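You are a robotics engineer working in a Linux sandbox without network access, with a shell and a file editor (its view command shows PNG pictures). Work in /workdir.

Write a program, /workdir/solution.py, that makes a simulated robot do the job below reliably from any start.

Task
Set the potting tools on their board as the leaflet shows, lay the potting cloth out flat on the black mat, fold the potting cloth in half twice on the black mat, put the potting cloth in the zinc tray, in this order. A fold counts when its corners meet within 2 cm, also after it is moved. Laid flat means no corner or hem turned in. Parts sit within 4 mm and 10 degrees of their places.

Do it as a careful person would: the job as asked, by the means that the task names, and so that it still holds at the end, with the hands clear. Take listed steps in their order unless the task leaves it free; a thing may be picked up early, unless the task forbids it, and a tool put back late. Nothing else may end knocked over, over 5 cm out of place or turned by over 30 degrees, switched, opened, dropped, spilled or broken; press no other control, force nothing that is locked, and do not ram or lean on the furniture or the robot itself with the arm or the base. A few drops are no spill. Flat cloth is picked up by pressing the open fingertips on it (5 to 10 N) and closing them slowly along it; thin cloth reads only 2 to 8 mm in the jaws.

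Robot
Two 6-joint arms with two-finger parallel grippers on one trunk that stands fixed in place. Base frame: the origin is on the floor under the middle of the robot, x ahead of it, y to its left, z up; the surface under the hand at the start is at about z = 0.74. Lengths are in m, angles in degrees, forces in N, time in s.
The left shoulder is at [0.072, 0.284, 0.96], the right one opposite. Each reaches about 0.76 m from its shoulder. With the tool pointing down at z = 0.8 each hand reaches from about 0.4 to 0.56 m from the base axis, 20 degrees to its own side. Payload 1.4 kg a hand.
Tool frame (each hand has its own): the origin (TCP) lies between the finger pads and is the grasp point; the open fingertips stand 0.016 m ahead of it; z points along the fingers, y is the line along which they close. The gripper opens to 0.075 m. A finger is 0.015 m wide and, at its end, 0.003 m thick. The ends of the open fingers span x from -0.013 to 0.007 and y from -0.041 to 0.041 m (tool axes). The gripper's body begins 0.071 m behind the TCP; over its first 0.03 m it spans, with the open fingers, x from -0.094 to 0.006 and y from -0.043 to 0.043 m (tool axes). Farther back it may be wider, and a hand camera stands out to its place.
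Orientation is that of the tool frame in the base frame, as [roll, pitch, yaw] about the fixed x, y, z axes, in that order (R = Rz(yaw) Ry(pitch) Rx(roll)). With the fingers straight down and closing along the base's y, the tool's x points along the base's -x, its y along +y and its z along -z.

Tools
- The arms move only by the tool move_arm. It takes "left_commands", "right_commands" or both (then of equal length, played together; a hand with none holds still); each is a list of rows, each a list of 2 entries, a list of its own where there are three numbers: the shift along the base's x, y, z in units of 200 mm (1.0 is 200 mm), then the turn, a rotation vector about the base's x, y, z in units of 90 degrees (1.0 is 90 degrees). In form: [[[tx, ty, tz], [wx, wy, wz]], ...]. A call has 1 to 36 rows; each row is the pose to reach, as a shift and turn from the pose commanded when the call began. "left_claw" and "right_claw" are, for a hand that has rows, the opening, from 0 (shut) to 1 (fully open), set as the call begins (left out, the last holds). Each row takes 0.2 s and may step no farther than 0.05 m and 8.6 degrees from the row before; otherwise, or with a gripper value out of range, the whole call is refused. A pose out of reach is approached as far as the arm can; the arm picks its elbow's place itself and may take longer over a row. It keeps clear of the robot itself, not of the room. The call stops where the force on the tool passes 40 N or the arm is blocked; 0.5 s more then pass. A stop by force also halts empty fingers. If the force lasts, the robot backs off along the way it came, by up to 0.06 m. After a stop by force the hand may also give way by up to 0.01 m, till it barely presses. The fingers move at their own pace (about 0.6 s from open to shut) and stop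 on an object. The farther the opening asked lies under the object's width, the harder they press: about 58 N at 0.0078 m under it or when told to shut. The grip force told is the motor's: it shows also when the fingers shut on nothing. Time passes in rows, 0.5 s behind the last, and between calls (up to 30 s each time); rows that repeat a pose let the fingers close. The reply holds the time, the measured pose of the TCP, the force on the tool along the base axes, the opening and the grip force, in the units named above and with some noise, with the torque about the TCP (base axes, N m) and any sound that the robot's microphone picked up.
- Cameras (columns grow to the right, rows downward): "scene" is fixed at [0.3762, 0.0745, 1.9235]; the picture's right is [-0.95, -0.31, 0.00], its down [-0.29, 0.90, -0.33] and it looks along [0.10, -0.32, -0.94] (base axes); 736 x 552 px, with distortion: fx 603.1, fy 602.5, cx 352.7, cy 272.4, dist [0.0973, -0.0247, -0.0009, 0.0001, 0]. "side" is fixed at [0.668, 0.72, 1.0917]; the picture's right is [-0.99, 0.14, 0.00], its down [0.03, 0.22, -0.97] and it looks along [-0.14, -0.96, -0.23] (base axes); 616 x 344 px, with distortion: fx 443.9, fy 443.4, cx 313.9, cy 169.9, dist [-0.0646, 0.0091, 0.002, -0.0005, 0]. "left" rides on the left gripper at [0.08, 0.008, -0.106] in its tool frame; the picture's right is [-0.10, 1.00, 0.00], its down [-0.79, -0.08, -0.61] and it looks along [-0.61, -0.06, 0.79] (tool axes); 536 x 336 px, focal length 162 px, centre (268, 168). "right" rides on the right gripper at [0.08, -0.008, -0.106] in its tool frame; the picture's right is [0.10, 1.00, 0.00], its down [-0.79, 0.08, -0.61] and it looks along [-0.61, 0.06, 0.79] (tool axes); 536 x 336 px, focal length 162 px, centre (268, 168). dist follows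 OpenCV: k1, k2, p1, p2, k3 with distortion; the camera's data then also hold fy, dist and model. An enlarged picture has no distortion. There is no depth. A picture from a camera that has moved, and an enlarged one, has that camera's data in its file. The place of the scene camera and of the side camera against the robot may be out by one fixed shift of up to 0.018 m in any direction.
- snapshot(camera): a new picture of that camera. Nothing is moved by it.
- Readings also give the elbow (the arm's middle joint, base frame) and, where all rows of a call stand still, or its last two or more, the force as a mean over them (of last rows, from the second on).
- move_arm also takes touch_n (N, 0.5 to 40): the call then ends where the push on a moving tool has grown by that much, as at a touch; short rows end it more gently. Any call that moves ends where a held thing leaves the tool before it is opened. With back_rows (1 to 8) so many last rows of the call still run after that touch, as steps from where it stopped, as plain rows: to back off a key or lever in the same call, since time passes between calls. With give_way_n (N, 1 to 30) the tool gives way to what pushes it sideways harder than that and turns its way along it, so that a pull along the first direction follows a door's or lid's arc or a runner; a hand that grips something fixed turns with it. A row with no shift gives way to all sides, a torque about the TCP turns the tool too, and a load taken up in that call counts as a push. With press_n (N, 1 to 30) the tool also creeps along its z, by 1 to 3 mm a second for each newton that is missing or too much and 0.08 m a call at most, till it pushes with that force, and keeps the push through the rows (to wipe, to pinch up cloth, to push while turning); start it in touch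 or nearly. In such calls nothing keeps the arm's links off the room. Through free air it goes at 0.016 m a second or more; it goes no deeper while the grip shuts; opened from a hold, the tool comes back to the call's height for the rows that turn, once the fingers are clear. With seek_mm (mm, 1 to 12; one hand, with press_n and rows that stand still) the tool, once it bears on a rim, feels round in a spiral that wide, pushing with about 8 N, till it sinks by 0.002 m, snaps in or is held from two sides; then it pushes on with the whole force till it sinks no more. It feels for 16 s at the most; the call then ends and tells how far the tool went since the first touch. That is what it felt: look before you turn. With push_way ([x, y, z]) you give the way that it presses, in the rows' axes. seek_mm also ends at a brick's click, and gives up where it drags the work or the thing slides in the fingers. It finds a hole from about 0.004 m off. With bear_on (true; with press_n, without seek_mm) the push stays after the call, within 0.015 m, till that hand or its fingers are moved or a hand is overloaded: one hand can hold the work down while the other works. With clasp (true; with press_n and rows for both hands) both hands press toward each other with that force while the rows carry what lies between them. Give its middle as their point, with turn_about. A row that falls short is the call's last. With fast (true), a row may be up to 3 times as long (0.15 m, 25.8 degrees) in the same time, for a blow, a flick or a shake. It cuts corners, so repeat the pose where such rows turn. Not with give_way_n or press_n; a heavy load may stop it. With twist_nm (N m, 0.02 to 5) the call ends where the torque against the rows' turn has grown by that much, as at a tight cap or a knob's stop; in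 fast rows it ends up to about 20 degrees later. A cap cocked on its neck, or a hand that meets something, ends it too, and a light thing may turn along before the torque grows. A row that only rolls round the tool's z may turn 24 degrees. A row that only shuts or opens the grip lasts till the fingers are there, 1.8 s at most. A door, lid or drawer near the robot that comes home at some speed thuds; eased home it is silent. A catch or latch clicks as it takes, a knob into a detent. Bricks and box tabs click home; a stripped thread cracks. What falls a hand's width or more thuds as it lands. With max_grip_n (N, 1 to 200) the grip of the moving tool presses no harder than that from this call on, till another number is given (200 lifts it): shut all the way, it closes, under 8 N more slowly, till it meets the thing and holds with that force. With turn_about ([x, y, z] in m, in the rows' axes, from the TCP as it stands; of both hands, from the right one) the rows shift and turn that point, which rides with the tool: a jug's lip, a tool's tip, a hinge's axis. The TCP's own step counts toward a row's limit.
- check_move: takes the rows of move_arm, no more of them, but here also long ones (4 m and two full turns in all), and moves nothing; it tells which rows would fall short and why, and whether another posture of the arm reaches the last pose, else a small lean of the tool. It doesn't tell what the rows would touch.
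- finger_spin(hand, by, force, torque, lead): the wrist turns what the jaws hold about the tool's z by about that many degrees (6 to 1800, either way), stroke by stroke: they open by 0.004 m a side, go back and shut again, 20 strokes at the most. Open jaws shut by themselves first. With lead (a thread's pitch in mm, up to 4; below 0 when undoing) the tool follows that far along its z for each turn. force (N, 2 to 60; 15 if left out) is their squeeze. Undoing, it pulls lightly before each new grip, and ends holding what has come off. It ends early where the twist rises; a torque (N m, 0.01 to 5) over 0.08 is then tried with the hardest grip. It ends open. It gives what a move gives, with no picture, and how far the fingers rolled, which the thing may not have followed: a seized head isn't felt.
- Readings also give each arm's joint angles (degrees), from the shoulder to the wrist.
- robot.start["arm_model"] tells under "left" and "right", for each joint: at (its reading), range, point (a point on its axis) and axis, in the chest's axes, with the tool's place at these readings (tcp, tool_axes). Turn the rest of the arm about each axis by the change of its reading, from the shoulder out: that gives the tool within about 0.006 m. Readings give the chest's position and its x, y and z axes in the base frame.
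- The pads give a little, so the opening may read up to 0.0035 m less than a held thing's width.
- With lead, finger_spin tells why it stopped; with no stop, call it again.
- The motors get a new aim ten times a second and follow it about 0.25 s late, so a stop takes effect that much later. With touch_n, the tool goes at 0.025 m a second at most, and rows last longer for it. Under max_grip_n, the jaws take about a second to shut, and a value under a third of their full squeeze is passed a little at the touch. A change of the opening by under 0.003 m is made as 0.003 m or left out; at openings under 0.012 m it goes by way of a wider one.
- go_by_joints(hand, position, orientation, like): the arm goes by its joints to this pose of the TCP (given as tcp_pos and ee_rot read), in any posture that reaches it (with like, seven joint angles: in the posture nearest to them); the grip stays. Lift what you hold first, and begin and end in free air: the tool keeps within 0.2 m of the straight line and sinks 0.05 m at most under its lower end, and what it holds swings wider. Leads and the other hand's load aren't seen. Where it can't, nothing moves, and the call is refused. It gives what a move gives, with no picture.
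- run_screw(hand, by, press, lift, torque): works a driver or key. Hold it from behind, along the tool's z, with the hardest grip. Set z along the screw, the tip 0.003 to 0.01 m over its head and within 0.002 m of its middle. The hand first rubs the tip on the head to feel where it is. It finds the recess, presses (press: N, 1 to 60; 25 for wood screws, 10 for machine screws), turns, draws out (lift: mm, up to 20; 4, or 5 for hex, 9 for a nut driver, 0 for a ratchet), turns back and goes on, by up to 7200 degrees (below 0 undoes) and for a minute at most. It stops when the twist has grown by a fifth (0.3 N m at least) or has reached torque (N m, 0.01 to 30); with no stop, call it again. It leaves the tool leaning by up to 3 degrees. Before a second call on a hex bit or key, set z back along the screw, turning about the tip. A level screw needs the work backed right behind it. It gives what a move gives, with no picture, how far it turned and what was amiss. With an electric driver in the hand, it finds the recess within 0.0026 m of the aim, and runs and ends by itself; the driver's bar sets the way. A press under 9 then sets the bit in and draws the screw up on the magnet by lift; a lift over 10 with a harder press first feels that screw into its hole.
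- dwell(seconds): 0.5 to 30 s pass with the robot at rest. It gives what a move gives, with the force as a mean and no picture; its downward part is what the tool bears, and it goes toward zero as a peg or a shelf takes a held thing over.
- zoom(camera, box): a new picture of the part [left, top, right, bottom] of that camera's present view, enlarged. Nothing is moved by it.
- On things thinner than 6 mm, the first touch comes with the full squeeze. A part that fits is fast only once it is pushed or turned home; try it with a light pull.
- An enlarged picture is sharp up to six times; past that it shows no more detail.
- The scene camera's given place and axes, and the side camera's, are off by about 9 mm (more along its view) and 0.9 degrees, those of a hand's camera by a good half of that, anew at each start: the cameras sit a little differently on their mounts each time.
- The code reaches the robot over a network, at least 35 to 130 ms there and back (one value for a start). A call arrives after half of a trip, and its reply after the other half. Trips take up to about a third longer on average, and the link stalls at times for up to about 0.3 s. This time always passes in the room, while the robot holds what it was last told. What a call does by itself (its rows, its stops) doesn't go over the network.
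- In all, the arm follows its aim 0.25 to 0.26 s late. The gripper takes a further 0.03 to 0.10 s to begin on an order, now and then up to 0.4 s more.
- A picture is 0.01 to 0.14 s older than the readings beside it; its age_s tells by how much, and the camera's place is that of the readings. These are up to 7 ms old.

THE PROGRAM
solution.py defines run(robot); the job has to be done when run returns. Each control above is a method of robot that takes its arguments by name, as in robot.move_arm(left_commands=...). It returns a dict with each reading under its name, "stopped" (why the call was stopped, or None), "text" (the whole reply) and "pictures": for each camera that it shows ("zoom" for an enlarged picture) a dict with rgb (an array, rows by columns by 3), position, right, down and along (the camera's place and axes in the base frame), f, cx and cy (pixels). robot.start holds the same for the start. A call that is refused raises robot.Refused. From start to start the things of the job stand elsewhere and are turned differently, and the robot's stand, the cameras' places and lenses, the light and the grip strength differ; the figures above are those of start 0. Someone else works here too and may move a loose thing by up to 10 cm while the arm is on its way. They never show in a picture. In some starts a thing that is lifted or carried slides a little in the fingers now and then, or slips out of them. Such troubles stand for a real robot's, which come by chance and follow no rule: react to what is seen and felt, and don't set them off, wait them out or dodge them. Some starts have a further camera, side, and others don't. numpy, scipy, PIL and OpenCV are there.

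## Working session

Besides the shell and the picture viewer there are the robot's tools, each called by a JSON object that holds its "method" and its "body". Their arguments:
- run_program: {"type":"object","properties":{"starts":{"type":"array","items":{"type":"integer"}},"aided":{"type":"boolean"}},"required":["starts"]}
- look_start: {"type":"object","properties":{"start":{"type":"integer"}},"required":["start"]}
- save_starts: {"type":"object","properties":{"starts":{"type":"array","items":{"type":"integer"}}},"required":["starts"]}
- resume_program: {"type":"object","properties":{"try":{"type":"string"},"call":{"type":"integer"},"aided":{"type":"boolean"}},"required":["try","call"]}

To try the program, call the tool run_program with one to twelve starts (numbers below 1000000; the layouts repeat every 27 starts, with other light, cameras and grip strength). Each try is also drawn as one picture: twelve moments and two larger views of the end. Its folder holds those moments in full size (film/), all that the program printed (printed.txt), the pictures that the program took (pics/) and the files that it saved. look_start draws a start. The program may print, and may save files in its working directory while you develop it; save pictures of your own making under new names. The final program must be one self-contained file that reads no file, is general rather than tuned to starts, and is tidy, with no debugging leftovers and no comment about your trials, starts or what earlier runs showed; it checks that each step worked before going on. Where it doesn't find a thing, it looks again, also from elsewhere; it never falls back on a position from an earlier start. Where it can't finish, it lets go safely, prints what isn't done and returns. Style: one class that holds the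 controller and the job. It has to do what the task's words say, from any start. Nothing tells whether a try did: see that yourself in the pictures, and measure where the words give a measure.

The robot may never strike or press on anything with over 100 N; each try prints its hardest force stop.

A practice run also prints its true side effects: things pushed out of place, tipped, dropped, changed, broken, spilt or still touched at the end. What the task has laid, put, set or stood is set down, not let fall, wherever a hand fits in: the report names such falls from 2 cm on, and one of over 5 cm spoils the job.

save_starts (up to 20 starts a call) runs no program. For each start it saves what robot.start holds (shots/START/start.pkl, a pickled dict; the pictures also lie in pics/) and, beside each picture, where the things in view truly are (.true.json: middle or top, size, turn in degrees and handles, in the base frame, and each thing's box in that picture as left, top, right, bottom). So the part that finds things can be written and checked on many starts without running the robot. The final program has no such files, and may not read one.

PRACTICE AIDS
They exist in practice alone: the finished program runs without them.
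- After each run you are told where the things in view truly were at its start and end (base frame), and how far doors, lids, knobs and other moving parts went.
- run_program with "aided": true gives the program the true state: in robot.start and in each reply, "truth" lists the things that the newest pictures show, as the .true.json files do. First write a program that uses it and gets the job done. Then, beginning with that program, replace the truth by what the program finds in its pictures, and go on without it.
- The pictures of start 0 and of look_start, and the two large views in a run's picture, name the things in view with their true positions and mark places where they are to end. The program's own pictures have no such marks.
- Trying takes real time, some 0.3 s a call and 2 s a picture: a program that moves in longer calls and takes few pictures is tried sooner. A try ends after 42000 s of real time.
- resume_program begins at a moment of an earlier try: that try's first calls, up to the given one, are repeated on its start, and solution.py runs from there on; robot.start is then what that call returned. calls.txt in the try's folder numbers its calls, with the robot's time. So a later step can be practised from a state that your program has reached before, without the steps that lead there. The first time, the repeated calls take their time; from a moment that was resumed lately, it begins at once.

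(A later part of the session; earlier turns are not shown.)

```bash
cd /workdir && cat src/h_plan.py src/p_cloth.py exp/devhead.py exp/clib.py exp/c4.py exp/c5.py exp/c6.py exp/c7.py
```

```text
    # ------------------------------------------------------------ keeping clear

    def solids(self, skip=()):
        found = {"platform": [solid(pose(p=PLATFORM[0]), PLATFORM[1])]}
        found["table"] = [solid(pose(p=[0, 0, TABLE_Z - 0.1]), (3, 3, 0.1))]
        found.update(self.furniture())
        return [s for name, parts in found.items() if name not in skip for s in parts]

    def furniture(self):
        F = self.table_frame()
        return {"board": [solid(shifted(self.board, -UP * 0.02), (*BOARD_HALF, 0.02))],
                "tray": [solid(self.tray, (*TRAY_HALF, 0.13))],
                "leaflet": [solid(F @ pose(turn([0, 0.55, 0]), [0.38, 0.335, 0.1]), (0.06, 0.25, 0.17))],
                "wall": [solid(F @ pose(p=[0.97, 0, 0]), (0.5, 3, 3))]}

    def clearance(self, hand, T, q, gap, skip=(), load=None):
        """Least distance of an arm, at true tool poses T with angles q, from the things round it and the other arm."""
        balls = hand_balls(gap) if load is None else np.vstack([hand_balls(gap), load])
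        centres, solids = placed(T, balls[:, :3]), self.solids(skip)
        links, link_radii = arm_balls(hand, q)
        least = np.minimum(least_distance(solids, centres, balls[:, 3]), least_distance(solids, links, link_radii))
        if OTHER[hand] not in skip:
            other = OTHER[hand]
            theirs = hand_balls(self.gap(other))[::3]
            others, other_radii = arm_balls(other, self.motor_angles(other))
            others = np.vstack([others, apply(self.where(other), theirs[:, :3]), SHOULDER[other], SHOULDER[other] - 0.06 * UP])
            other_radii = np.r_[other_radii, theirs[:, 3] + 0.01, 0.06, 0.06]
            mine, radii = np.concatenate([centres[:, ::3], links], 1), np.r_[balls[::3, 3] + 0.01, link_radii]
            for centre, radius in zip(others, other_radii):
                least = np.minimum(least, (np.linalg.norm(mine - centre, axis=2) - radii).min(1) - radius)
        foot = solid(pose(p=SHOULDER[hand] - 0.05 * UP), (0, 0, 0.1), 0.055)
        return np.minimum(least, least_distance([foot], centres, balls[:, 3]))

    def pose_quality(self, hand, T, gap, skip=(), load=None):
        """Joint slack and clearance for true tool poses; poses out of reach get no clearance."""
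        q, slack = self.angles_for(hand, T)
        room, ok = np.full(len(T), -1.0), slack > 0.02
        if ok.any():
            room[ok] = self.clearance(hand, T[ok], q[ok], gap, skip, load)
        return slack, room

    def travel(self, hand, goal, gap=None, load=None, skip=(), **options):
        """Swings an arm to these motor angles, by way of a raised posture where the direct way is not clear."""
        start, gap = self.motor_angles(hand), self.gap(hand) if gap is None else gap
        width = max(gap, self.gap(hand))

        def room(route):
            q = np.concatenate([np.linspace(a, b, int(np.abs(b - a).max() / 0.04) + 2) for a, b in zip(route, route[1:])])
            T = np.array([true_pose(hand, self.errors[hand], x, 0.0) for x in q])
            clear = self.clearance(hand, T, q, width, skip, load)
            from_start, to_goal = (np.linalg.norm(T[:, :3, 3] - T[i, :3, 3], axis=1) for i in (0, -1))
            wanted = np.minimum(0.03, np.minimum(clear[0] - 0.004 + 0.1 * from_start, clear[-1] - 0.004 + 0.1 * to_goal))
            return (clear - wanted).min()

        def raised(q, by):
            return np.clip(q - by * np.array([0, 1.0, 0.2, -0.8, 0, 0]), JOINT_LOW + 0.05, JOINT_HIGH - 0.05)

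        def folded(q):
            return np.r_[q[0], PARKED[1:4] - [0.25, 0, 0.25], PARKED[4], q[5]]

        routes = [[start, goal]] + [[start, raised((start + goal) / 2, by), goal] for by in (0.2, 0.45)]
        routes += [[start, raised(start, by), raised(goal, by), goal] for by in (0.2, 0.45)]
        routes += [[start, raised(start, 0.25), folded(start), folded(goal), raised(goal, 0.25), goal]]
        route = next((r for r in routes if room(r) >= 0), None) or max(routes, key=room)
        path = [q for a, b in zip(route, route[1:]) for q in self.swing(hand, b, a)]
        return self.play({hand: path}, None if load is not None else {hand: gap}, free=True, **options)

    def tip(self, hand):
        return apply(self.where(hand), FINGERTIP)

    def plan_carry(self, hand, points, start, yaws=None, gap=0.01):
        """Tool poses that lead the fingertips from a start pose through the points, and the plan's cost."""
        last = self.angles_for(hand, start)[0][None]
        totals, layers = np.zeros(1), []
        for i, p in enumerate(points):
            T = tip_poses(turn([0, 0, heading(p - SHOULDER[hand])]) @ STANCES, p)
            q, slack = self.angles_for(hand, T)
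            T, q, slack = T[slack > 0.04], q[slack > 0.04], slack[slack > 0.04]
            if not len(T):
                return None, math.inf
            room = self.clearance(hand, T, q, gap, skip=("table", OTHER[hand]))
            body = hand_balls(gap)
            body = body[body[:, 2] < -0.02]
            room = np.minimum(room, (placed(T, body[:, :3])[..., 2] - body[:, 3]).min(1) - MAT_Z + 0.012)
            cost = 0.5 * (1 + T[:, 2, 2]) + 3 * np.maximum(0.2 - slack, 0) + 60 * np.maximum(0.03 - room, 0) + 50 * (room < 0.008)
            if yaws is not None:
                cost += 0.5 * (1 - T[:, :2, 1] @ direction(yaws[i] + math.pi / 2))
            steps = totals + 4 * (((q[:, None] - last) * [1, 1, 1, 1, 1, 0.6]) ** 2).sum(2)
            layers.append((T, steps.argmin(1)))
            totals, last = steps.min(1) + cost, q
        k, poses = totals.argmin(), []
        for T, back in layers[::-1]:
            poses.insert(0, T[k])
            k = back[k]
        return poses, float(totals.min())

    def follow(self, plans, step=0.03, **options):
        """Leads one or both hands through their poses in step with each other."""
        last, paths = {h: self.where(h) for h in plans}, {h: [] for h in plans}
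        for goals in zip(*plans.values()):
            goals = dict(zip(plans, goals))
            count = max(len(self.line(h, goals[h], step, last[h])) for h in plans)
            for h in plans:
                between = [blend(last[h], goals[h], (i + 1) / count) for i in range(count)]
                tips = np.linspace(apply(last[h], FINGERTIP), apply(goals[h], FINGERTIP), count + 1)[1:]
                paths[h] += list(self.angles_for(h, tip_poses(np.array(between)[:, :3, :3], tips))[0])
            last = goals
        return self.play(paths, **{"free": True, **options})

    def carry(self, routes, step=0.03, yaws=None, **options):
        """Leads the fingertips of one or both hands along polylines; returns False if there is no clear way."""
        points = waypoints([[self.tip(h), *routes[h]] for h in routes], 0.06)[:, 1:]
        plans = {}
        for h, p in zip(routes, points):
            now = heading(self.where(h)[:, 1]) - math.pi / 2
            wish = now + wrap(yaws[h] - now) * np.linspace(0, 1, len(p) + 1)[1:] if yaws else np.full(len(p), now)
            plans[h], cost = self.plan_carry(h, p, self.where(h), wish)
            if cost > 50:
                return False
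        self.follow(plans, step, **options)
        return True

    # ------------------------------------------------------------ handling the cloth

    def pinch_pose(self, hand, point, across, gap, play=0.35):
        """The best tool pose that sets both fingertips on the mat, closing about along a heading, and its cost."""
        options = [(off, hand_axes(across + off + side, lean)) for off in np.linspace(-play, play, 5)
                   for side in (-math.pi / 2, math.pi / 2) for lean in np.radians(np.arange(-32, 37, 4))]
        T = tip_poses(np.array([R for _, R in options]), lift_to(point, MAT_Z))
        slack, room = self.pose_quality(hand, T, gap, skip=("table",))
        above = pose(p=0.06 * UP) @ T
        slack = np.minimum(slack, self.angles_for(hand, above)[1])
        cost = (np.abs([off for off, _ in options]) + 4 * (1 + T[:, 2, 2]) + 4 * np.maximum(0.25 - slack, 0)
                + 60 * np.maximum(0.03 - room, 0) + 50 * ((slack < 0.03) | (room < 0.006)))
        return T[cost.argmin()], float(cost.min())

    def work_jaws(self, hands, gap, rows, **options):
        """Sets the opening while the arms keep their aim."""
        call = {}
        for h in hands:
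            call[h + "_commands"], call[h + "_claw"] = [[[0, 0, 0], [0, 0, 0]]] * rows, min(1.0, gap / FULL_GAP)
        self.reading = self.robot.move_arm(**call, **options)
        if "press_n" in options or self.reading["stopped"]:
            for h in hands:
                q = self.motor_angles(h)
                lead = push_offset(h, q, -(options.get("press_n", 0) + 3) * UP) if "press_n" in options else 0
                self.aim[h], self.aim_lost[h] = q + lead, True

    def pinch(self, hand, T, gap, press=7, grip=45, rows=3, steps=(0,)):
        """Presses the open fingertips on the cloth, shuts them and lifts a little; tells whether they hold cloth."""
        self.travel(hand, self.angles_for(hand, shifted(T, 0.07 * UP))[0], gap, still=0)
        self.follow({hand: [shifted(T, 0.006 * UP)]}, 0.03)
        self.settle(hand, shifted(T, 0.006 * UP), 0.002, 1)
        self.follow({hand: [shifted(T, 0.001 * UP)]}, 0.005, free=False, still=0)
        pressing = {"press_n": press, "push_way": [0, 0, -1]}
        self.work_jaws([hand], gap, 3, **pressing)
        self.pressed = self.tip(hand);self.force=self.reading[hand+'_ft_force'][2]
        for s in steps:
            self.work_jaws([hand], s * gap, rows, max_grip_n=grip, **pressing)
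        self.shut = self.tip(hand)
        self.follow({hand: [shifted(self.where(hand), 0.04 * UP)]}, 0.02)
        return self.gap(hand) > 0.0008

    def let_go(self, hands, gap=0.045):
        self.work_jaws(hands, gap, 2)
        self.follow({h: [shifted(self.where(h), 0.07 * UP)] for h in hands}, 0.025, still=0)


import pickle, time, glob, os
from PIL import Image
np.set_printoptions(precision=3, suppress=True, linewidth=200)
LOG = open('dev.txt', 'w')
def log(*a):
    print(*a, file=LOG); LOG.flush()
def slim(cam):
    return {k: v for k, v in vars(cam).items() if k not in ('image', 'tones', 'maps')}
def things(r):
    return {t['name']: t for t in r['truth']}
class Counted:
    def __init__(s, robot):
        s._r = robot; s.start = robot.start; s.Refused = robot.Refused; s.n = 0; s.truth = {t['name']: t for t in robot.start.get('truth', [])}
    def __getattr__(s, k):
        f = getattr(s._r, k)
        def g(**a):
            s.n += 1
            r = f(**a)
            if r.get('truth'): s.truth.update({t['name']: t for t in r['truth']})
            if r.get('stopped'): log('   [stop]', s.n, r['stopped'][:70])
            return r
        return g
def ck_key(r): return 'ck_%.1f_%.3f_%.3f' % (r['clock'], r['left_tcp_pos'][0], r['right_tcp_pos'][1])
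def checkpoint(j, name=''):
    j.reading = j.robot.dwell(seconds=0.5)
    d = {k: v for k, v in vars(j).items() if k not in ('robot', 'reading', 'sightings')}
    d['_n'] = j.robot.n; d['_pos'] = (j.reading['clock'], j.reading['left_tcp_pos'], j.reading['right_tcp_pos'])
    pickle.dump(d, open('ck_%d.pkl' % j.robot.n, 'wb')); log('CHECKPOINT', name, 'call', j.robot.n, 'clock', j.reading['clock'])
def restore(robot):
    r = robot.start; best = None
    for f in sorted(glob.glob('/workdir/runs/*/ck_*.pkl'))[::-1][:400]:
        d = pickle.load(open(f, 'rb')); c, l, rr = d['_pos']
        e = abs(c - r['clock']) * .01 + norm(np.subtract(l, r['left_tcp_pos'])) + norm(np.subtract(rr, r['right_tcp_pos']))
        if best is None or e < best[0]: best = (e, d, f)
        if e < 3e-4: break
    log('restored', best[2], best[0])
    j = PottingJob.__new__(PottingJob); vars(j).update(best[1]); j.robot = Counted(robot); j.robot.n = j._n; j.reading = r
    return j
def ortho_view(cam, T, half, res):
    xs = np.arange(-half, half, res) + res / 2
    X, Y = np.meshgrid(xs, xs[::-1]); return sample(cam.rgb, project(cam, apply(T, np.stack([X, Y, 0 * X], -1))))
def box_round(cam, P, margin=8):
    u = project(cam, P); lo = u.min(0) - margin; hi = u.max(0) + margin; h, w = cam.rgb.shape[:2]
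    return [max(0, lo[0]), max(0, lo[1]), min(w, hi[0]), min(h, hi[1])]
FRAMES = []
def frame(im, label=''):
    im = np.ascontiguousarray(im); cv2.putText(im, str(label), (4, 16), 0, .55, (255, 255, 0), 1)
    Image.fromarray(im).save('f_%03d.png' % len(FRAMES)); FRAMES.append(label)
def top(j,label='',half=.3,res=.001,keep=True):
    sc=j.picture('scene');F=flat_pose(*j.mat[:3,3],0)
    z=j.picture('scene',box_round(sc,apply(F,box_corners([0,0,0],[half,half,0])),0))
    im=ortho_view(z,F,half,res).copy(); t=j.robot.truth['potting cloth']
    for k,p in enumerate(t['own_corners']):
        q=on_plane(z,project(z,p),MAT_Z)
        cv2.putText(im,str(k),(int((q[0]-F[0,3]+half)/res),int((half-(q[1]-F[1,3]))/res)),0,.5,(0,255,255))
    if keep: frame(im,'%s %.2f'%(label,t['lies_open']))
    log(label,'corners',np.array(t['own_corners']).tolist(),t['lies_open'],t['top_z'],'t',j.reading['clock'],'n',j.robot.n)
    return np.array(t['own_corners'])
def side(j,label='',name='side'):
    frame(j.robot.snapshot(camera=name)['pictures'][name]['rgb'],label)
    t=j.robot.truth['potting cloth'];log(label,'corners',np.array(t['own_corners']).tolist(),'tcp',j.where('left')[:3,3],j.where('right')[:3,3],j.gap('left'),j.gap('right'))
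def goto(j,h,T,claw=None,**k):
    q,s=j.angles_for(h,T)
    if s<0: log('UNREACH',h,T[:3,3],s)
    return j.play({h:j.swing(h,q)},None if claw is None else {h:claw},free=True,**k)
def lines(j,goals,step=.04,claws=None,**k):
    n=max(len(j.line(h,T,step)) for h,T in goals.items());paths={}
    for h,T in goals.items():
        S=j.where(h);q,s=j.angles_for(h,np.array([blend(S,T,(i+1)/n) for i in range(n)]));paths[h]=list(q)
        if s.min()<0: log('UNREACH line',h,T[:3,3],s.min())
    return j.play(paths,claws,**k)
def pinch(j,h,p,R,gap=.04,press=7,z=MAT_Z):
    T=pose(R,np.r_[p[:2],z]-R@[-.003,0,TIP])
    goto(j,h,shifted(T,[0,0,.09]),gap)
    lines(j,{h:shifted(T,[0,0,.012])},.025,free=True);j.settle(h,shifted(T,[0,0,.012]),.002,2)
    r=lines(j,{h:shifted(T,[0,0,-.02])},.004,touch_n=4);log('touch',apply(j.where(h),[-.003,0,TIP]),j.reading[h+'_ft_force'])
    z0=[[[0,0,0],[0,0,0]]]
    j.reading=j.robot.move_arm(**{h+'_commands':z0*4},press_n=press,push_way=[0,0,-1]);log('press',apply(j.where(h),[-.003,0,TIP]),j.reading[h+'_ft_force'])
    j.reading=j.robot.move_arm(**{h+'_commands':z0*6,h+'_claw':0.},press_n=press,push_way=[0,0,-1]);log('shut',apply(j.where(h),[-.003,0,TIP]),j.reading[h+'_ft_force'],j.gap(h),j.reading[h+'_grip_force'])
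    j.aim[h]=j.motor_angles(h);j.aim_lost[h]=True
    return T
def auto_pose(j,h,p,rel=0.):
    out=heading(np.asarray(p)[:2]-SHOULDER[h][:2])
    for lean in np.radians(np.arange(0,121,5)):
        R=hand_axes(out+rel,lean,out);T=pose(R,np.asarray(p)-R@[-.003,0,TIP])
        if j.angles_for(h,T)[1]>.12: return T
    log('no pose',p);return T
def rel_of(j,h):
    return j.motor_angles(h)[5]
def carry(j,h,pts,step=.03,rel=None,**k):
    S=j.where(h);path=[];p0=apply(S,[-.003,0,TIP])
    rel=wrap(heading(-S[:,0])-heading(p0-SHOULDER[h])) if rel is None else rel
    for p in pts:
        n=math.ceil(norm(np.subtract(p,p0))/.06)
        for i in range(n):
            T=auto_pose(j,h,p0+(np.array(p)-p0)*(i+1)/n,rel);path+=j.line(h,T,step,S);S=T
        p0=np.array(p)
    j.play({h:path},free=True,**k);return rel
def release(j,h,gap=.03):
    j.set_jaws(h,gap);T=j.where(h);lines(j,{h:shifted(T,[0,0,.1])},.03,free=True)
def pinch2(j,h,p,close_dir,gap=.03,**k):
    out=heading(np.asarray(p)[:2]-SHOULDER[h][:2]);yaw=close_dir+math.pi/2
    if abs(wrap(yaw-out))>math.pi/2: yaw+=math.pi
    for lean in np.radians(np.arange(0,41,5)):
        R=hand_axes(yaw,lean*np.sign(math.cos(yaw-out)))
        if min(j.angles_for(h,pose(R,np.r_[p[:2],z]))[1] for z in (.75,.85))>.05: break
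    return pinch(j,h,p,R,gap,**k)
def stretch(j,limit=.46):
    for _ in range(1):
        a,b=j.tip('left'),j.tip('right');u=unit((a-b)*[1,1,0]);d=(limit-norm(a-b))/2
        r=j.carry({'left':[a+u*d],'right':[b-u*d]},.02,touch_n=5,free=False)
        log('stretch',r,norm(a-b),norm(j.tip('left')-j.tip('right')),j.reading['left_ft_force'],j.reading['right_ft_force'],j.gap('left'),j.gap('right'))
def two(j,P,dirs,gap):
    for h in HANDS:
        T,c=j.pinch_pose(h,P[h],dirs[h],gap);ok=j.pinch(h,T,gap)
        log(h,'pinch cost',round(c,2),'lean',round(np.degrees(np.arccos(-T[2,2]))),ok,j.gap(h),(j.pressed-apply(T,FINGERTIP))*1e3,(j.shut-apply(T,FINGERTIP))*1e3)
        side(j,'lift',h)
    c=j.mat[:3,3];w=norm(j.tip('left')-j.tip('right'))/2
    log(j.carry({h:[j.tip(h)+[0,0,.1],c+[.05,SIDE[h]*max(w,.11),.34]] for h in HANDS}))
    stretch(j);w=norm(j.tip('left')-j.tip('right'))/2-.005
    side(j,'hang','scene')
    log(j.carry({h:[c+[.17,SIDE[h]*w,.33],c+[-.13,SIDE[h]*w,.05],c+[-.17,SIDE[h]*w,.012]] for h in HANDS}))
    j.let_go(HANDS);j.park()
def run(robot):
    t0=time.time()
    j=PottingJob(Counted(robot))
    j.park(); j.survey(); m=j.calibrate(); checkpoint(j); log('real',time.time()-t0,time.time())
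    C=top(j,'start');mid=np.array(j.robot.truth['potting cloth']['centre'])
    P={};D={}
    for h,k in (('left',0),('right',2)):
        d=unit((mid-C[k])[:2]);P[h]=C[k,:2]+.015*d;D[h]=heading(d)
    two(j,P,D,.055)
    top(j,'laid');checkpoint(j);log('real',time.time()-t0,time.time())
def corner_pinch(j,h,C,k,k2,gap,inset=.012,**kw):
    d=unit((C[k2]-C[k])[:2]);n=np.array([-d[1],d[0]]);n*=np.sign(n@(C[:,:2].mean(0)-C[k,:2]))
    p=C[k,:2]+d*(gap/2+inset)+n*inset
    T,c=j.pinch_pose(h,p,heading(d),gap);ok=j.pinch(h,T,gap,**kw)
    log(h,'pinch cost',round(c,2),'lean',round(np.degrees(np.arccos(-T[2,2]))),ok,j.gap(h),(j.pressed-apply(T,FINGERTIP))*1e3,(j.shut-apply(T,FINGERTIP))*1e3)
    frame(j.picture(h,[168,90,368,215]).rgb,'lift')
    return ok
def run(robot):
    j=restore(robot)
    C=top(j,'start')
    for h,k,k2 in (('left',1,0),('right',2,1)):
        for g in (.035,.05):
            if corner_pinch(j,h,C,k,k2,g): break
    c=j.mat[:3,3]+[0,-.04,0];w=.15
    log(j.carry({h:[j.tip(h)+[0,0,.15],c+[.05,SIDE[h]*w,.40]] for h in HANDS}))
    side(j,'hang');w=.165
    log(j.carry({h:[c+[.21,SIDE[h]*w,.37],c+[-.13,SIDE[h]*w,.05],c+[-.17,SIDE[h]*w,.012]] for h in HANDS}))
    j.let_go(HANDS);j.park()
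    top(j,'laid');checkpoint(j)
def run(robot):
    j=restore(robot);h='left'
    C=top(j,'start',keep=False)
    tests=[(.03,7,45,3,(0,)),(.02,7,45,3,(0,)),(.03,5,200,3,(0,)),(.025,5,200,1,(.5,0)),(.03,7,6,3,(0,)),(.03,10,45,3,(0,)),(.025,3,45,3,(0,)),(.015,7,45,3,(0,))]
    for i,(g,f,grip,rows,steps) in enumerate(tests):
        p=np.array([.33+.03*i,.17 if i%2 else .2])
        T,c=j.pinch_pose(h,p,0.,g,.1);t=j.reading['clock'];ok=j.pinch(h,T,g,f,grip,rows,steps)
        log(h,(g,f,grip,steps),'lean',round(np.degrees(np.arccos(-T[2,2]))),ok,j.gap(h),(j.pressed-apply(T,FINGERTIP))*1e3,(j.shut-apply(T,FINGERTIP))*1e3,j.force,(j.tip(h)-j.shut)*1e3,round(j.reading['clock']-t,1))
        frame(j.picture(h,[188,90,348,190]).rgb,str((g,f,grip)))
        j.follow({h:[shifted(T,.004*UP)]},.015,free=False,still=0);j.let_go([h],g)
    j.park();top(j,'end')
def run(robot):
    j=restore(robot);h='left';Z=[[[0,0,0],[0,0,0]]]
    for mode,p in (('own',[.40,.19]),('press',[.52,.19])):
        T,c=j.pinch_pose(h,np.array(p),0.,.04,.1)
        j.travel(h,j.angles_for(h,shifted(T,.05*UP))[0],.04,still=0)
        j.follow({h:[shifted(T,.008*UP)]},.03);j.settle(h,shifted(T,.008*UP),.002,1)
        j.follow({h:[shifted(T,-.001*UP)]},.005,free=False,still=0)
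        if mode=='own': j.bear_down([h],5)
        else: j.reading=j.robot.move_arm(left_commands=Z*3,press_n=7)
        for g in (.03,.02,.01,0,0):
            if mode=='own': j.work_jaws([h],g,2)
            else: j.reading=j.robot.move_arm(left_commands=Z*2,press_n=7,left_claw=g/.075)
            W=j.where(h);log(mode,g,j.gap(h),j.reading['left_grip_force'],(j.tip(h)-apply(T,FINGERTIP))*1e3,j.reading['left_ft_force'],np.degrees(turn_of(inverse(T)@W)),j.reading['clock'])
            frame(j.picture(h,[208,110,328,185]).rgb,mode+str(g))
        if mode!='own': j.aim[h],j.aim_lost[h]=j.motor_angles(h),True
        j.follow({h:[shifted(j.where(h),.04*UP)]},.02);log('lift',j.gap(h));frame(j.picture(h,[208,110,328,185]).rgb,'lift')
        j.let_go([h],.04)
```

View /workdir/start0/pics/000_scene.png

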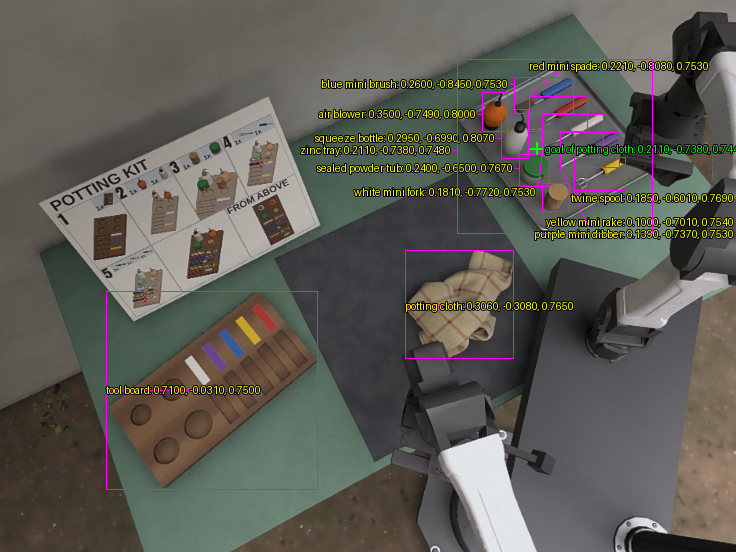

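```bash
cd /workdir && ls runs | tr '\n' ' '; ls runs/015_start1 | tr '\n' ' '; python3 -c "
from tools_m import montage
import glob
F=sorted(glob.glob('runs/014_*/f_*.png'))+sorted(glob.glob('runs/015_*/f_*.png'))
print(len(F));montage(F,'tmp/m.png',6,.45,[f[5:] for f in F])"; cat tools_m.py tr.py
```

```text
003_start0 004_start0 005_start1 006_start1 006_start23 007_start1 008_start1 008_start6 008_start8 009_start28 010_start1 011_start1 012_start1 013_start1 014_start1 014_start13 014_start16 014_start26 015_start1 016_start1 017_start1 018_start1 019_start1 calls.txt ck_99.pkl dev.txt f_000.png f_001.png f_002.png f_003.png f_004.png f_005.png film film.png pics printed.txt solution.py 26
import sys, numpy as np
from PIL import Image, ImageDraw
def montage(files,out,cols=3,scale=1.0,labels=None):
    ims=[Image.open(f).convert('RGB') if isinstance(f,str) else Image.fromarray(f) for f in files]
    ims=[i.resize((int(i.width*scale),int(i.height*scale)),Image.LANCZOS) for i in ims]
    w=max(i.width for i in ims);h=max(i.height for i in ims)
    rows=(len(ims)+cols-1)//cols
    M=Image.new('RGB',(w*cols,h*rows))
    d=ImageDraw.Draw(M)
    for k,i in enumerate(ims):
        M.paste(i,((k%cols)*w,(k//cols)*h))
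        l=labels[k] if labels else (files[k] if isinstance(files[k],str) else str(k))
        d.text(((k%cols)*w+3,(k//cols)*h+3),str(l),fill=(255,255,0))
    M.save(out)
import json,pickle,glob,numpy as np
def truth(i):
    T={}
    for f in glob.glob(f'/workdir/shots/{i}/pics/*.true.json'):
        for t in json.load(open(f))['things']:
            if t['name'] not in T or 'scene' in f: T[t['name']]=t
    return T
def start(i): return pickle.load(open(f'/workdir/shots/{i}/start.pkl','rb'))
```

View /workdir/tmp/m.png

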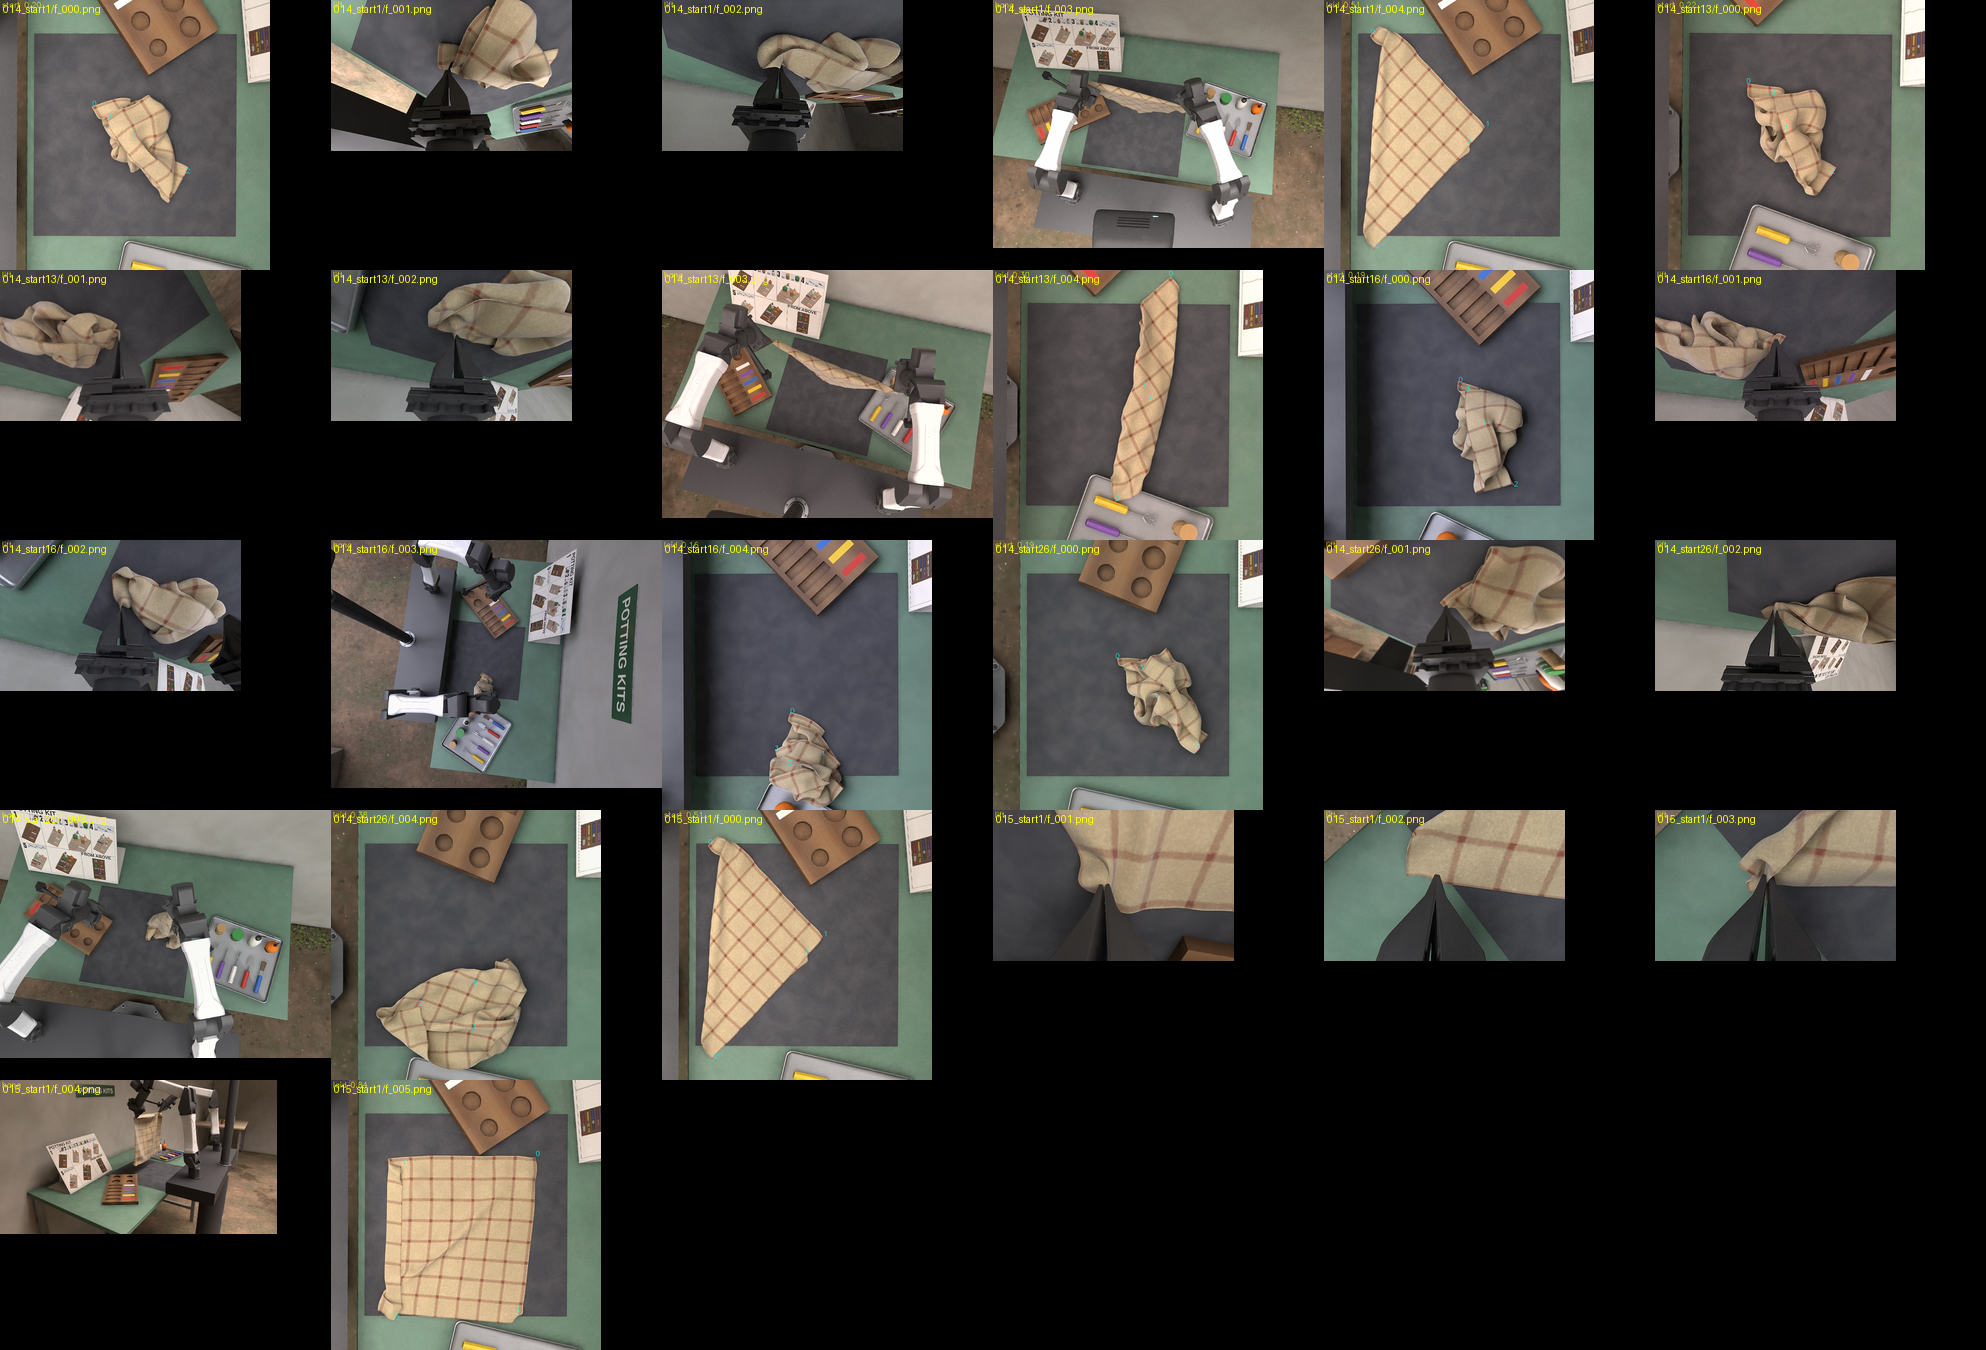

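```bash
cd /workdir && cat > src/e_cloth_vision.py <<'EOF'


# ---------------------------------------------------------------- seeing the cloth

CLOTH_SIDE = 0.36
STRIPE_PERIOD, STRIPE_WIDTH, STRIPE_INSETS = 0.0465, 0.003, (0.005, 0.027)
PLAN_STEP = 0.001


def across(v):
    """The level vector a quarter turn to the left."""
    v = np.asarray(v, float)
    return np.stack([-v[..., 1], v[..., 0]], -1)


def plan_points(middle, half):
    ticks = np.arange(-half, half, PLAN_STEP)
    return np.stack(np.meshgrid(middle[0] + ticks, middle[1] + ticks), -1)


def plan_sample(view, layer, points):
    return sample(layer, (np.asarray(points)[..., :2] - view.origin) / PLAN_STEP)


def cloth_view(origin, tones, unknown):
    """The cloth in a plan of colour tones: its mask, its outline (anticlockwise, every 2 mm) and its stripes."""
    smooth = cv2.GaussianBlur(tones, (0, 0), 1.0)
    warm = (smooth[..., 0] - smooth[..., 1] > 0.17) & (smooth[..., 0] > 0.035) & (smooth[..., 0] < 0.6) & ~unknown
    warm = cv2.morphologyEx(warm.astype(np.uint8), cv2.MORPH_OPEN, np.ones((5, 5), np.uint8))
    contours = cv2.findContours(cv2.morphologyEx(warm, cv2.MORPH_CLOSE, np.ones((3, 3), np.uint8)), cv2.RETR_EXTERNAL,
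                                cv2.CHAIN_APPROX_NONE)[0]
    if not contours or max(map(cv2.contourArea, contours)) < 0.002 / PLAN_STEP ** 2:
        return None
    contour = max(contours, key=cv2.contourArea)
    mask = cv2.fillPoly(np.zeros_like(warm), [contour], 1).astype(np.float32)
    line = ndimage.gaussian_filter1d(contour[:, 0].astype(float), 1.5, axis=0, mode="wrap")
    line = line if cv2.contourArea(contour, True) > 0 else line[::-1]
    run = np.r_[0, np.cumsum(np.linalg.norm(np.diff(line, axis=0, append=line[:1]), axis=1))]
    outline = np.stack([np.interp(np.arange(0, run[-1], 2.0), run[:-1], c, period=run[-1]) for c in line.T], 1)
    view = NS(origin=np.asarray(origin), mask=mask, red=smooth[..., 0].copy(), bright=smooth[..., 2].copy(),
              outline=origin + outline * PLAN_STEP, share=float(mask.sum()) * (PLAN_STEP / CLOTH_SIDE) ** 2,
              middle=origin + np.argwhere(mask).mean(0)[::-1] * PLAN_STEP,
              depth=cv2.distanceTransform(mask.astype(np.uint8), cv2.DIST_L2, 5) * PLAN_STEP,
              unknown=cv2.dilate(unknown.astype(np.float32), np.ones((9, 9), np.uint8)))
    view.corners = outline_corners(view)
    return view


def stripe_match(view, tip, sides, size=0.046):
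    """How well the stripes by a corner run as they do at one of the cloth's own corners, and that corner's insets."""
    ticks = np.arange(0.003, size, 0.0015)
    grid = tip + ticks[:, None, None] * sides[0] + ticks[None, :, None] * sides[1]
    inside = plan_sample(view, view.depth, grid) > 0.002
    if inside.mean() < 0.5:
        return 0.0, (0, 0)
    red = plan_sample(view, view.red, grid)[inside]
    red = unit(np.minimum(red, np.percentile(red, 92)) - np.minimum(red, np.percentile(red, 92)).mean())
    phases = np.add.outer(STRIPE_INSETS, np.linspace(-0.004, 0.004, 5)).ravel()
    off = (ticks - phases[:, None] + STRIPE_PERIOD / 2) % STRIPE_PERIOD - STRIPE_PERIOD / 2
    stripes = np.exp(-0.5 * (off / STRIPE_WIDTH) ** 2)
    models = np.maximum(stripes[:, None, :, None], stripes[None, :, None, :])[:, :, inside]
    models = models - models.mean(2, keepdims=True)
    scores = models @ red / (np.linalg.norm(models, axis=2) + 1e-9)
    i, j = np.unravel_index(scores.argmax(), scores.shape)
    return float(scores[i, j]), (int(i >= 5), int(j >= 5))


def outline_corners(view):
    """The points of the outline that stick out, each rated as a corner of the cloth's own (0 to 1)."""
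    P = view.outline
    ahead, behind = (np.roll(P, -s * 15, 0) - np.roll(P, -s * 2, 0) for s in (1, -1))
    opening = np.arctan2((across(ahead) * behind).sum(1), (ahead * behind).sum(1)) % (2 * math.pi)
    chord = np.linalg.norm(np.roll(P, -10, 0) - np.roll(P, 10, 0), axis=1) + (opening > 2.5)
    corners = []
    for i in np.flatnonzero((chord == ndimage.minimum_filter1d(chord, 17, mode="wrap")) & (opening < 2.4)):
        lines, bend = [], 0.0
        for s in (1, -1):
            arc = P[(i + s * np.arange(3, 20)) % len(P)]
            _, spread, axes = np.linalg.svd(arc - arc.mean(0))
            lines.append((arc.mean(0), axes[0] * np.sign(axes[0] @ (arc[-1] - arc[0]))))
            bend = max(bend, spread[1] / math.sqrt(len(arc)))
        (a, u), (b, v) = lines
        angle = math.atan2(across(u) @ v, u @ v) % (2 * math.pi)
        tip = a + u * (across(v) @ (b - a)) / (across(v) @ u) if 0.5 < angle < 2.5 else P[i]
        blunt = float(np.linalg.norm(P - tip, axis=1).min())
        tip = tip if blunt < 0.008 else P[i]
        stripes, insets = stripe_match(view, tip, (u, v)) if 0.9 < angle < 2.2 else (0.0, (0, 0))
        own = (np.clip((stripes - 0.3) / 0.35, 0, 1) * np.clip(1.5 - abs(angle - math.pi / 2) / 0.4, 0, 1)
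               * np.clip(1.6 - blunt / 0.006, 0, 1) * np.clip(1.6 - bend / 0.002, 0.2, 1))
        if not plan_sample(view, view.unknown, P[None, i:i + 1])[0, 0]:
            corners.append(NS(tip=tip, sides=(u, v), angle=angle, insets=insets, own=float(own), stripes=stripes, blunt=blunt, bend=bend))
    return corners
EOF
cat >> dev.py <<'EOF'
def draw_view(rgb,v,truth=None,text=True):
    im=np.ascontiguousarray(rgb[::-1]);H=im.shape[0]
    def px(p): q=(np.asarray(p)[:2]-v.origin)/PLAN_STEP;return int(q[0]),int(H-1-q[1])
    for c in v.corners:
        col=(0,255,0) if c.own>.5 else (255,128,0) if c.own>.1 else (0,128,255)
        for s in c.sides: cv2.line(im,px(c.tip),px(c.tip+.03*s),col,1)
        if text: cv2.putText(im,'%.1f s%.2f %d%d a%d'%(c.own,c.stripes,*c.insets,np.degrees(c.angle)),px(c.tip+[-.05,.006]),0,.42,col if c.own>.1 else (120,220,255),1)
    if truth is not None:
        for k,p in enumerate(truth): cv2.circle(im,px(p),3,(255,0,255),-1)
    return im
EOF
cat > t14.py <<'EOF'
exec(open('dev.py').read())
F=[f for f in sorted(glob.glob('runs/01[0-5]_*/f_*.png')) if Image.open(f).size==(600,600)]
print(len(F));ims=[]
for f in F:
    rgb=np.array(Image.open(f).convert('RGB'))[::-1].copy();c=NS(rgb=rgb);develop(c,colour_gain(rgb))
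    unk=np.zeros((600,600),bool);unk[:,:62]=1
    unk|=cv2.dilate(cv2.morphologyEx(((c.tones[...,0]>.24)&(c.tones[...,2]<4.75)).astype(np.uint8),cv2.MORPH_OPEN,np.ones((25,25),np.uint8)),np.ones((9,9),np.uint8))>0
    v=cloth_view(np.zeros(2),c.tones,unk);ims.append(draw_view(rgb,v)[20:580,50:560])
montage(ims[-12:],'tmp/m.png',4,.95,[f[5:] for f in F][-12:])
EOF
python3 t14.py
```

```text
15
```

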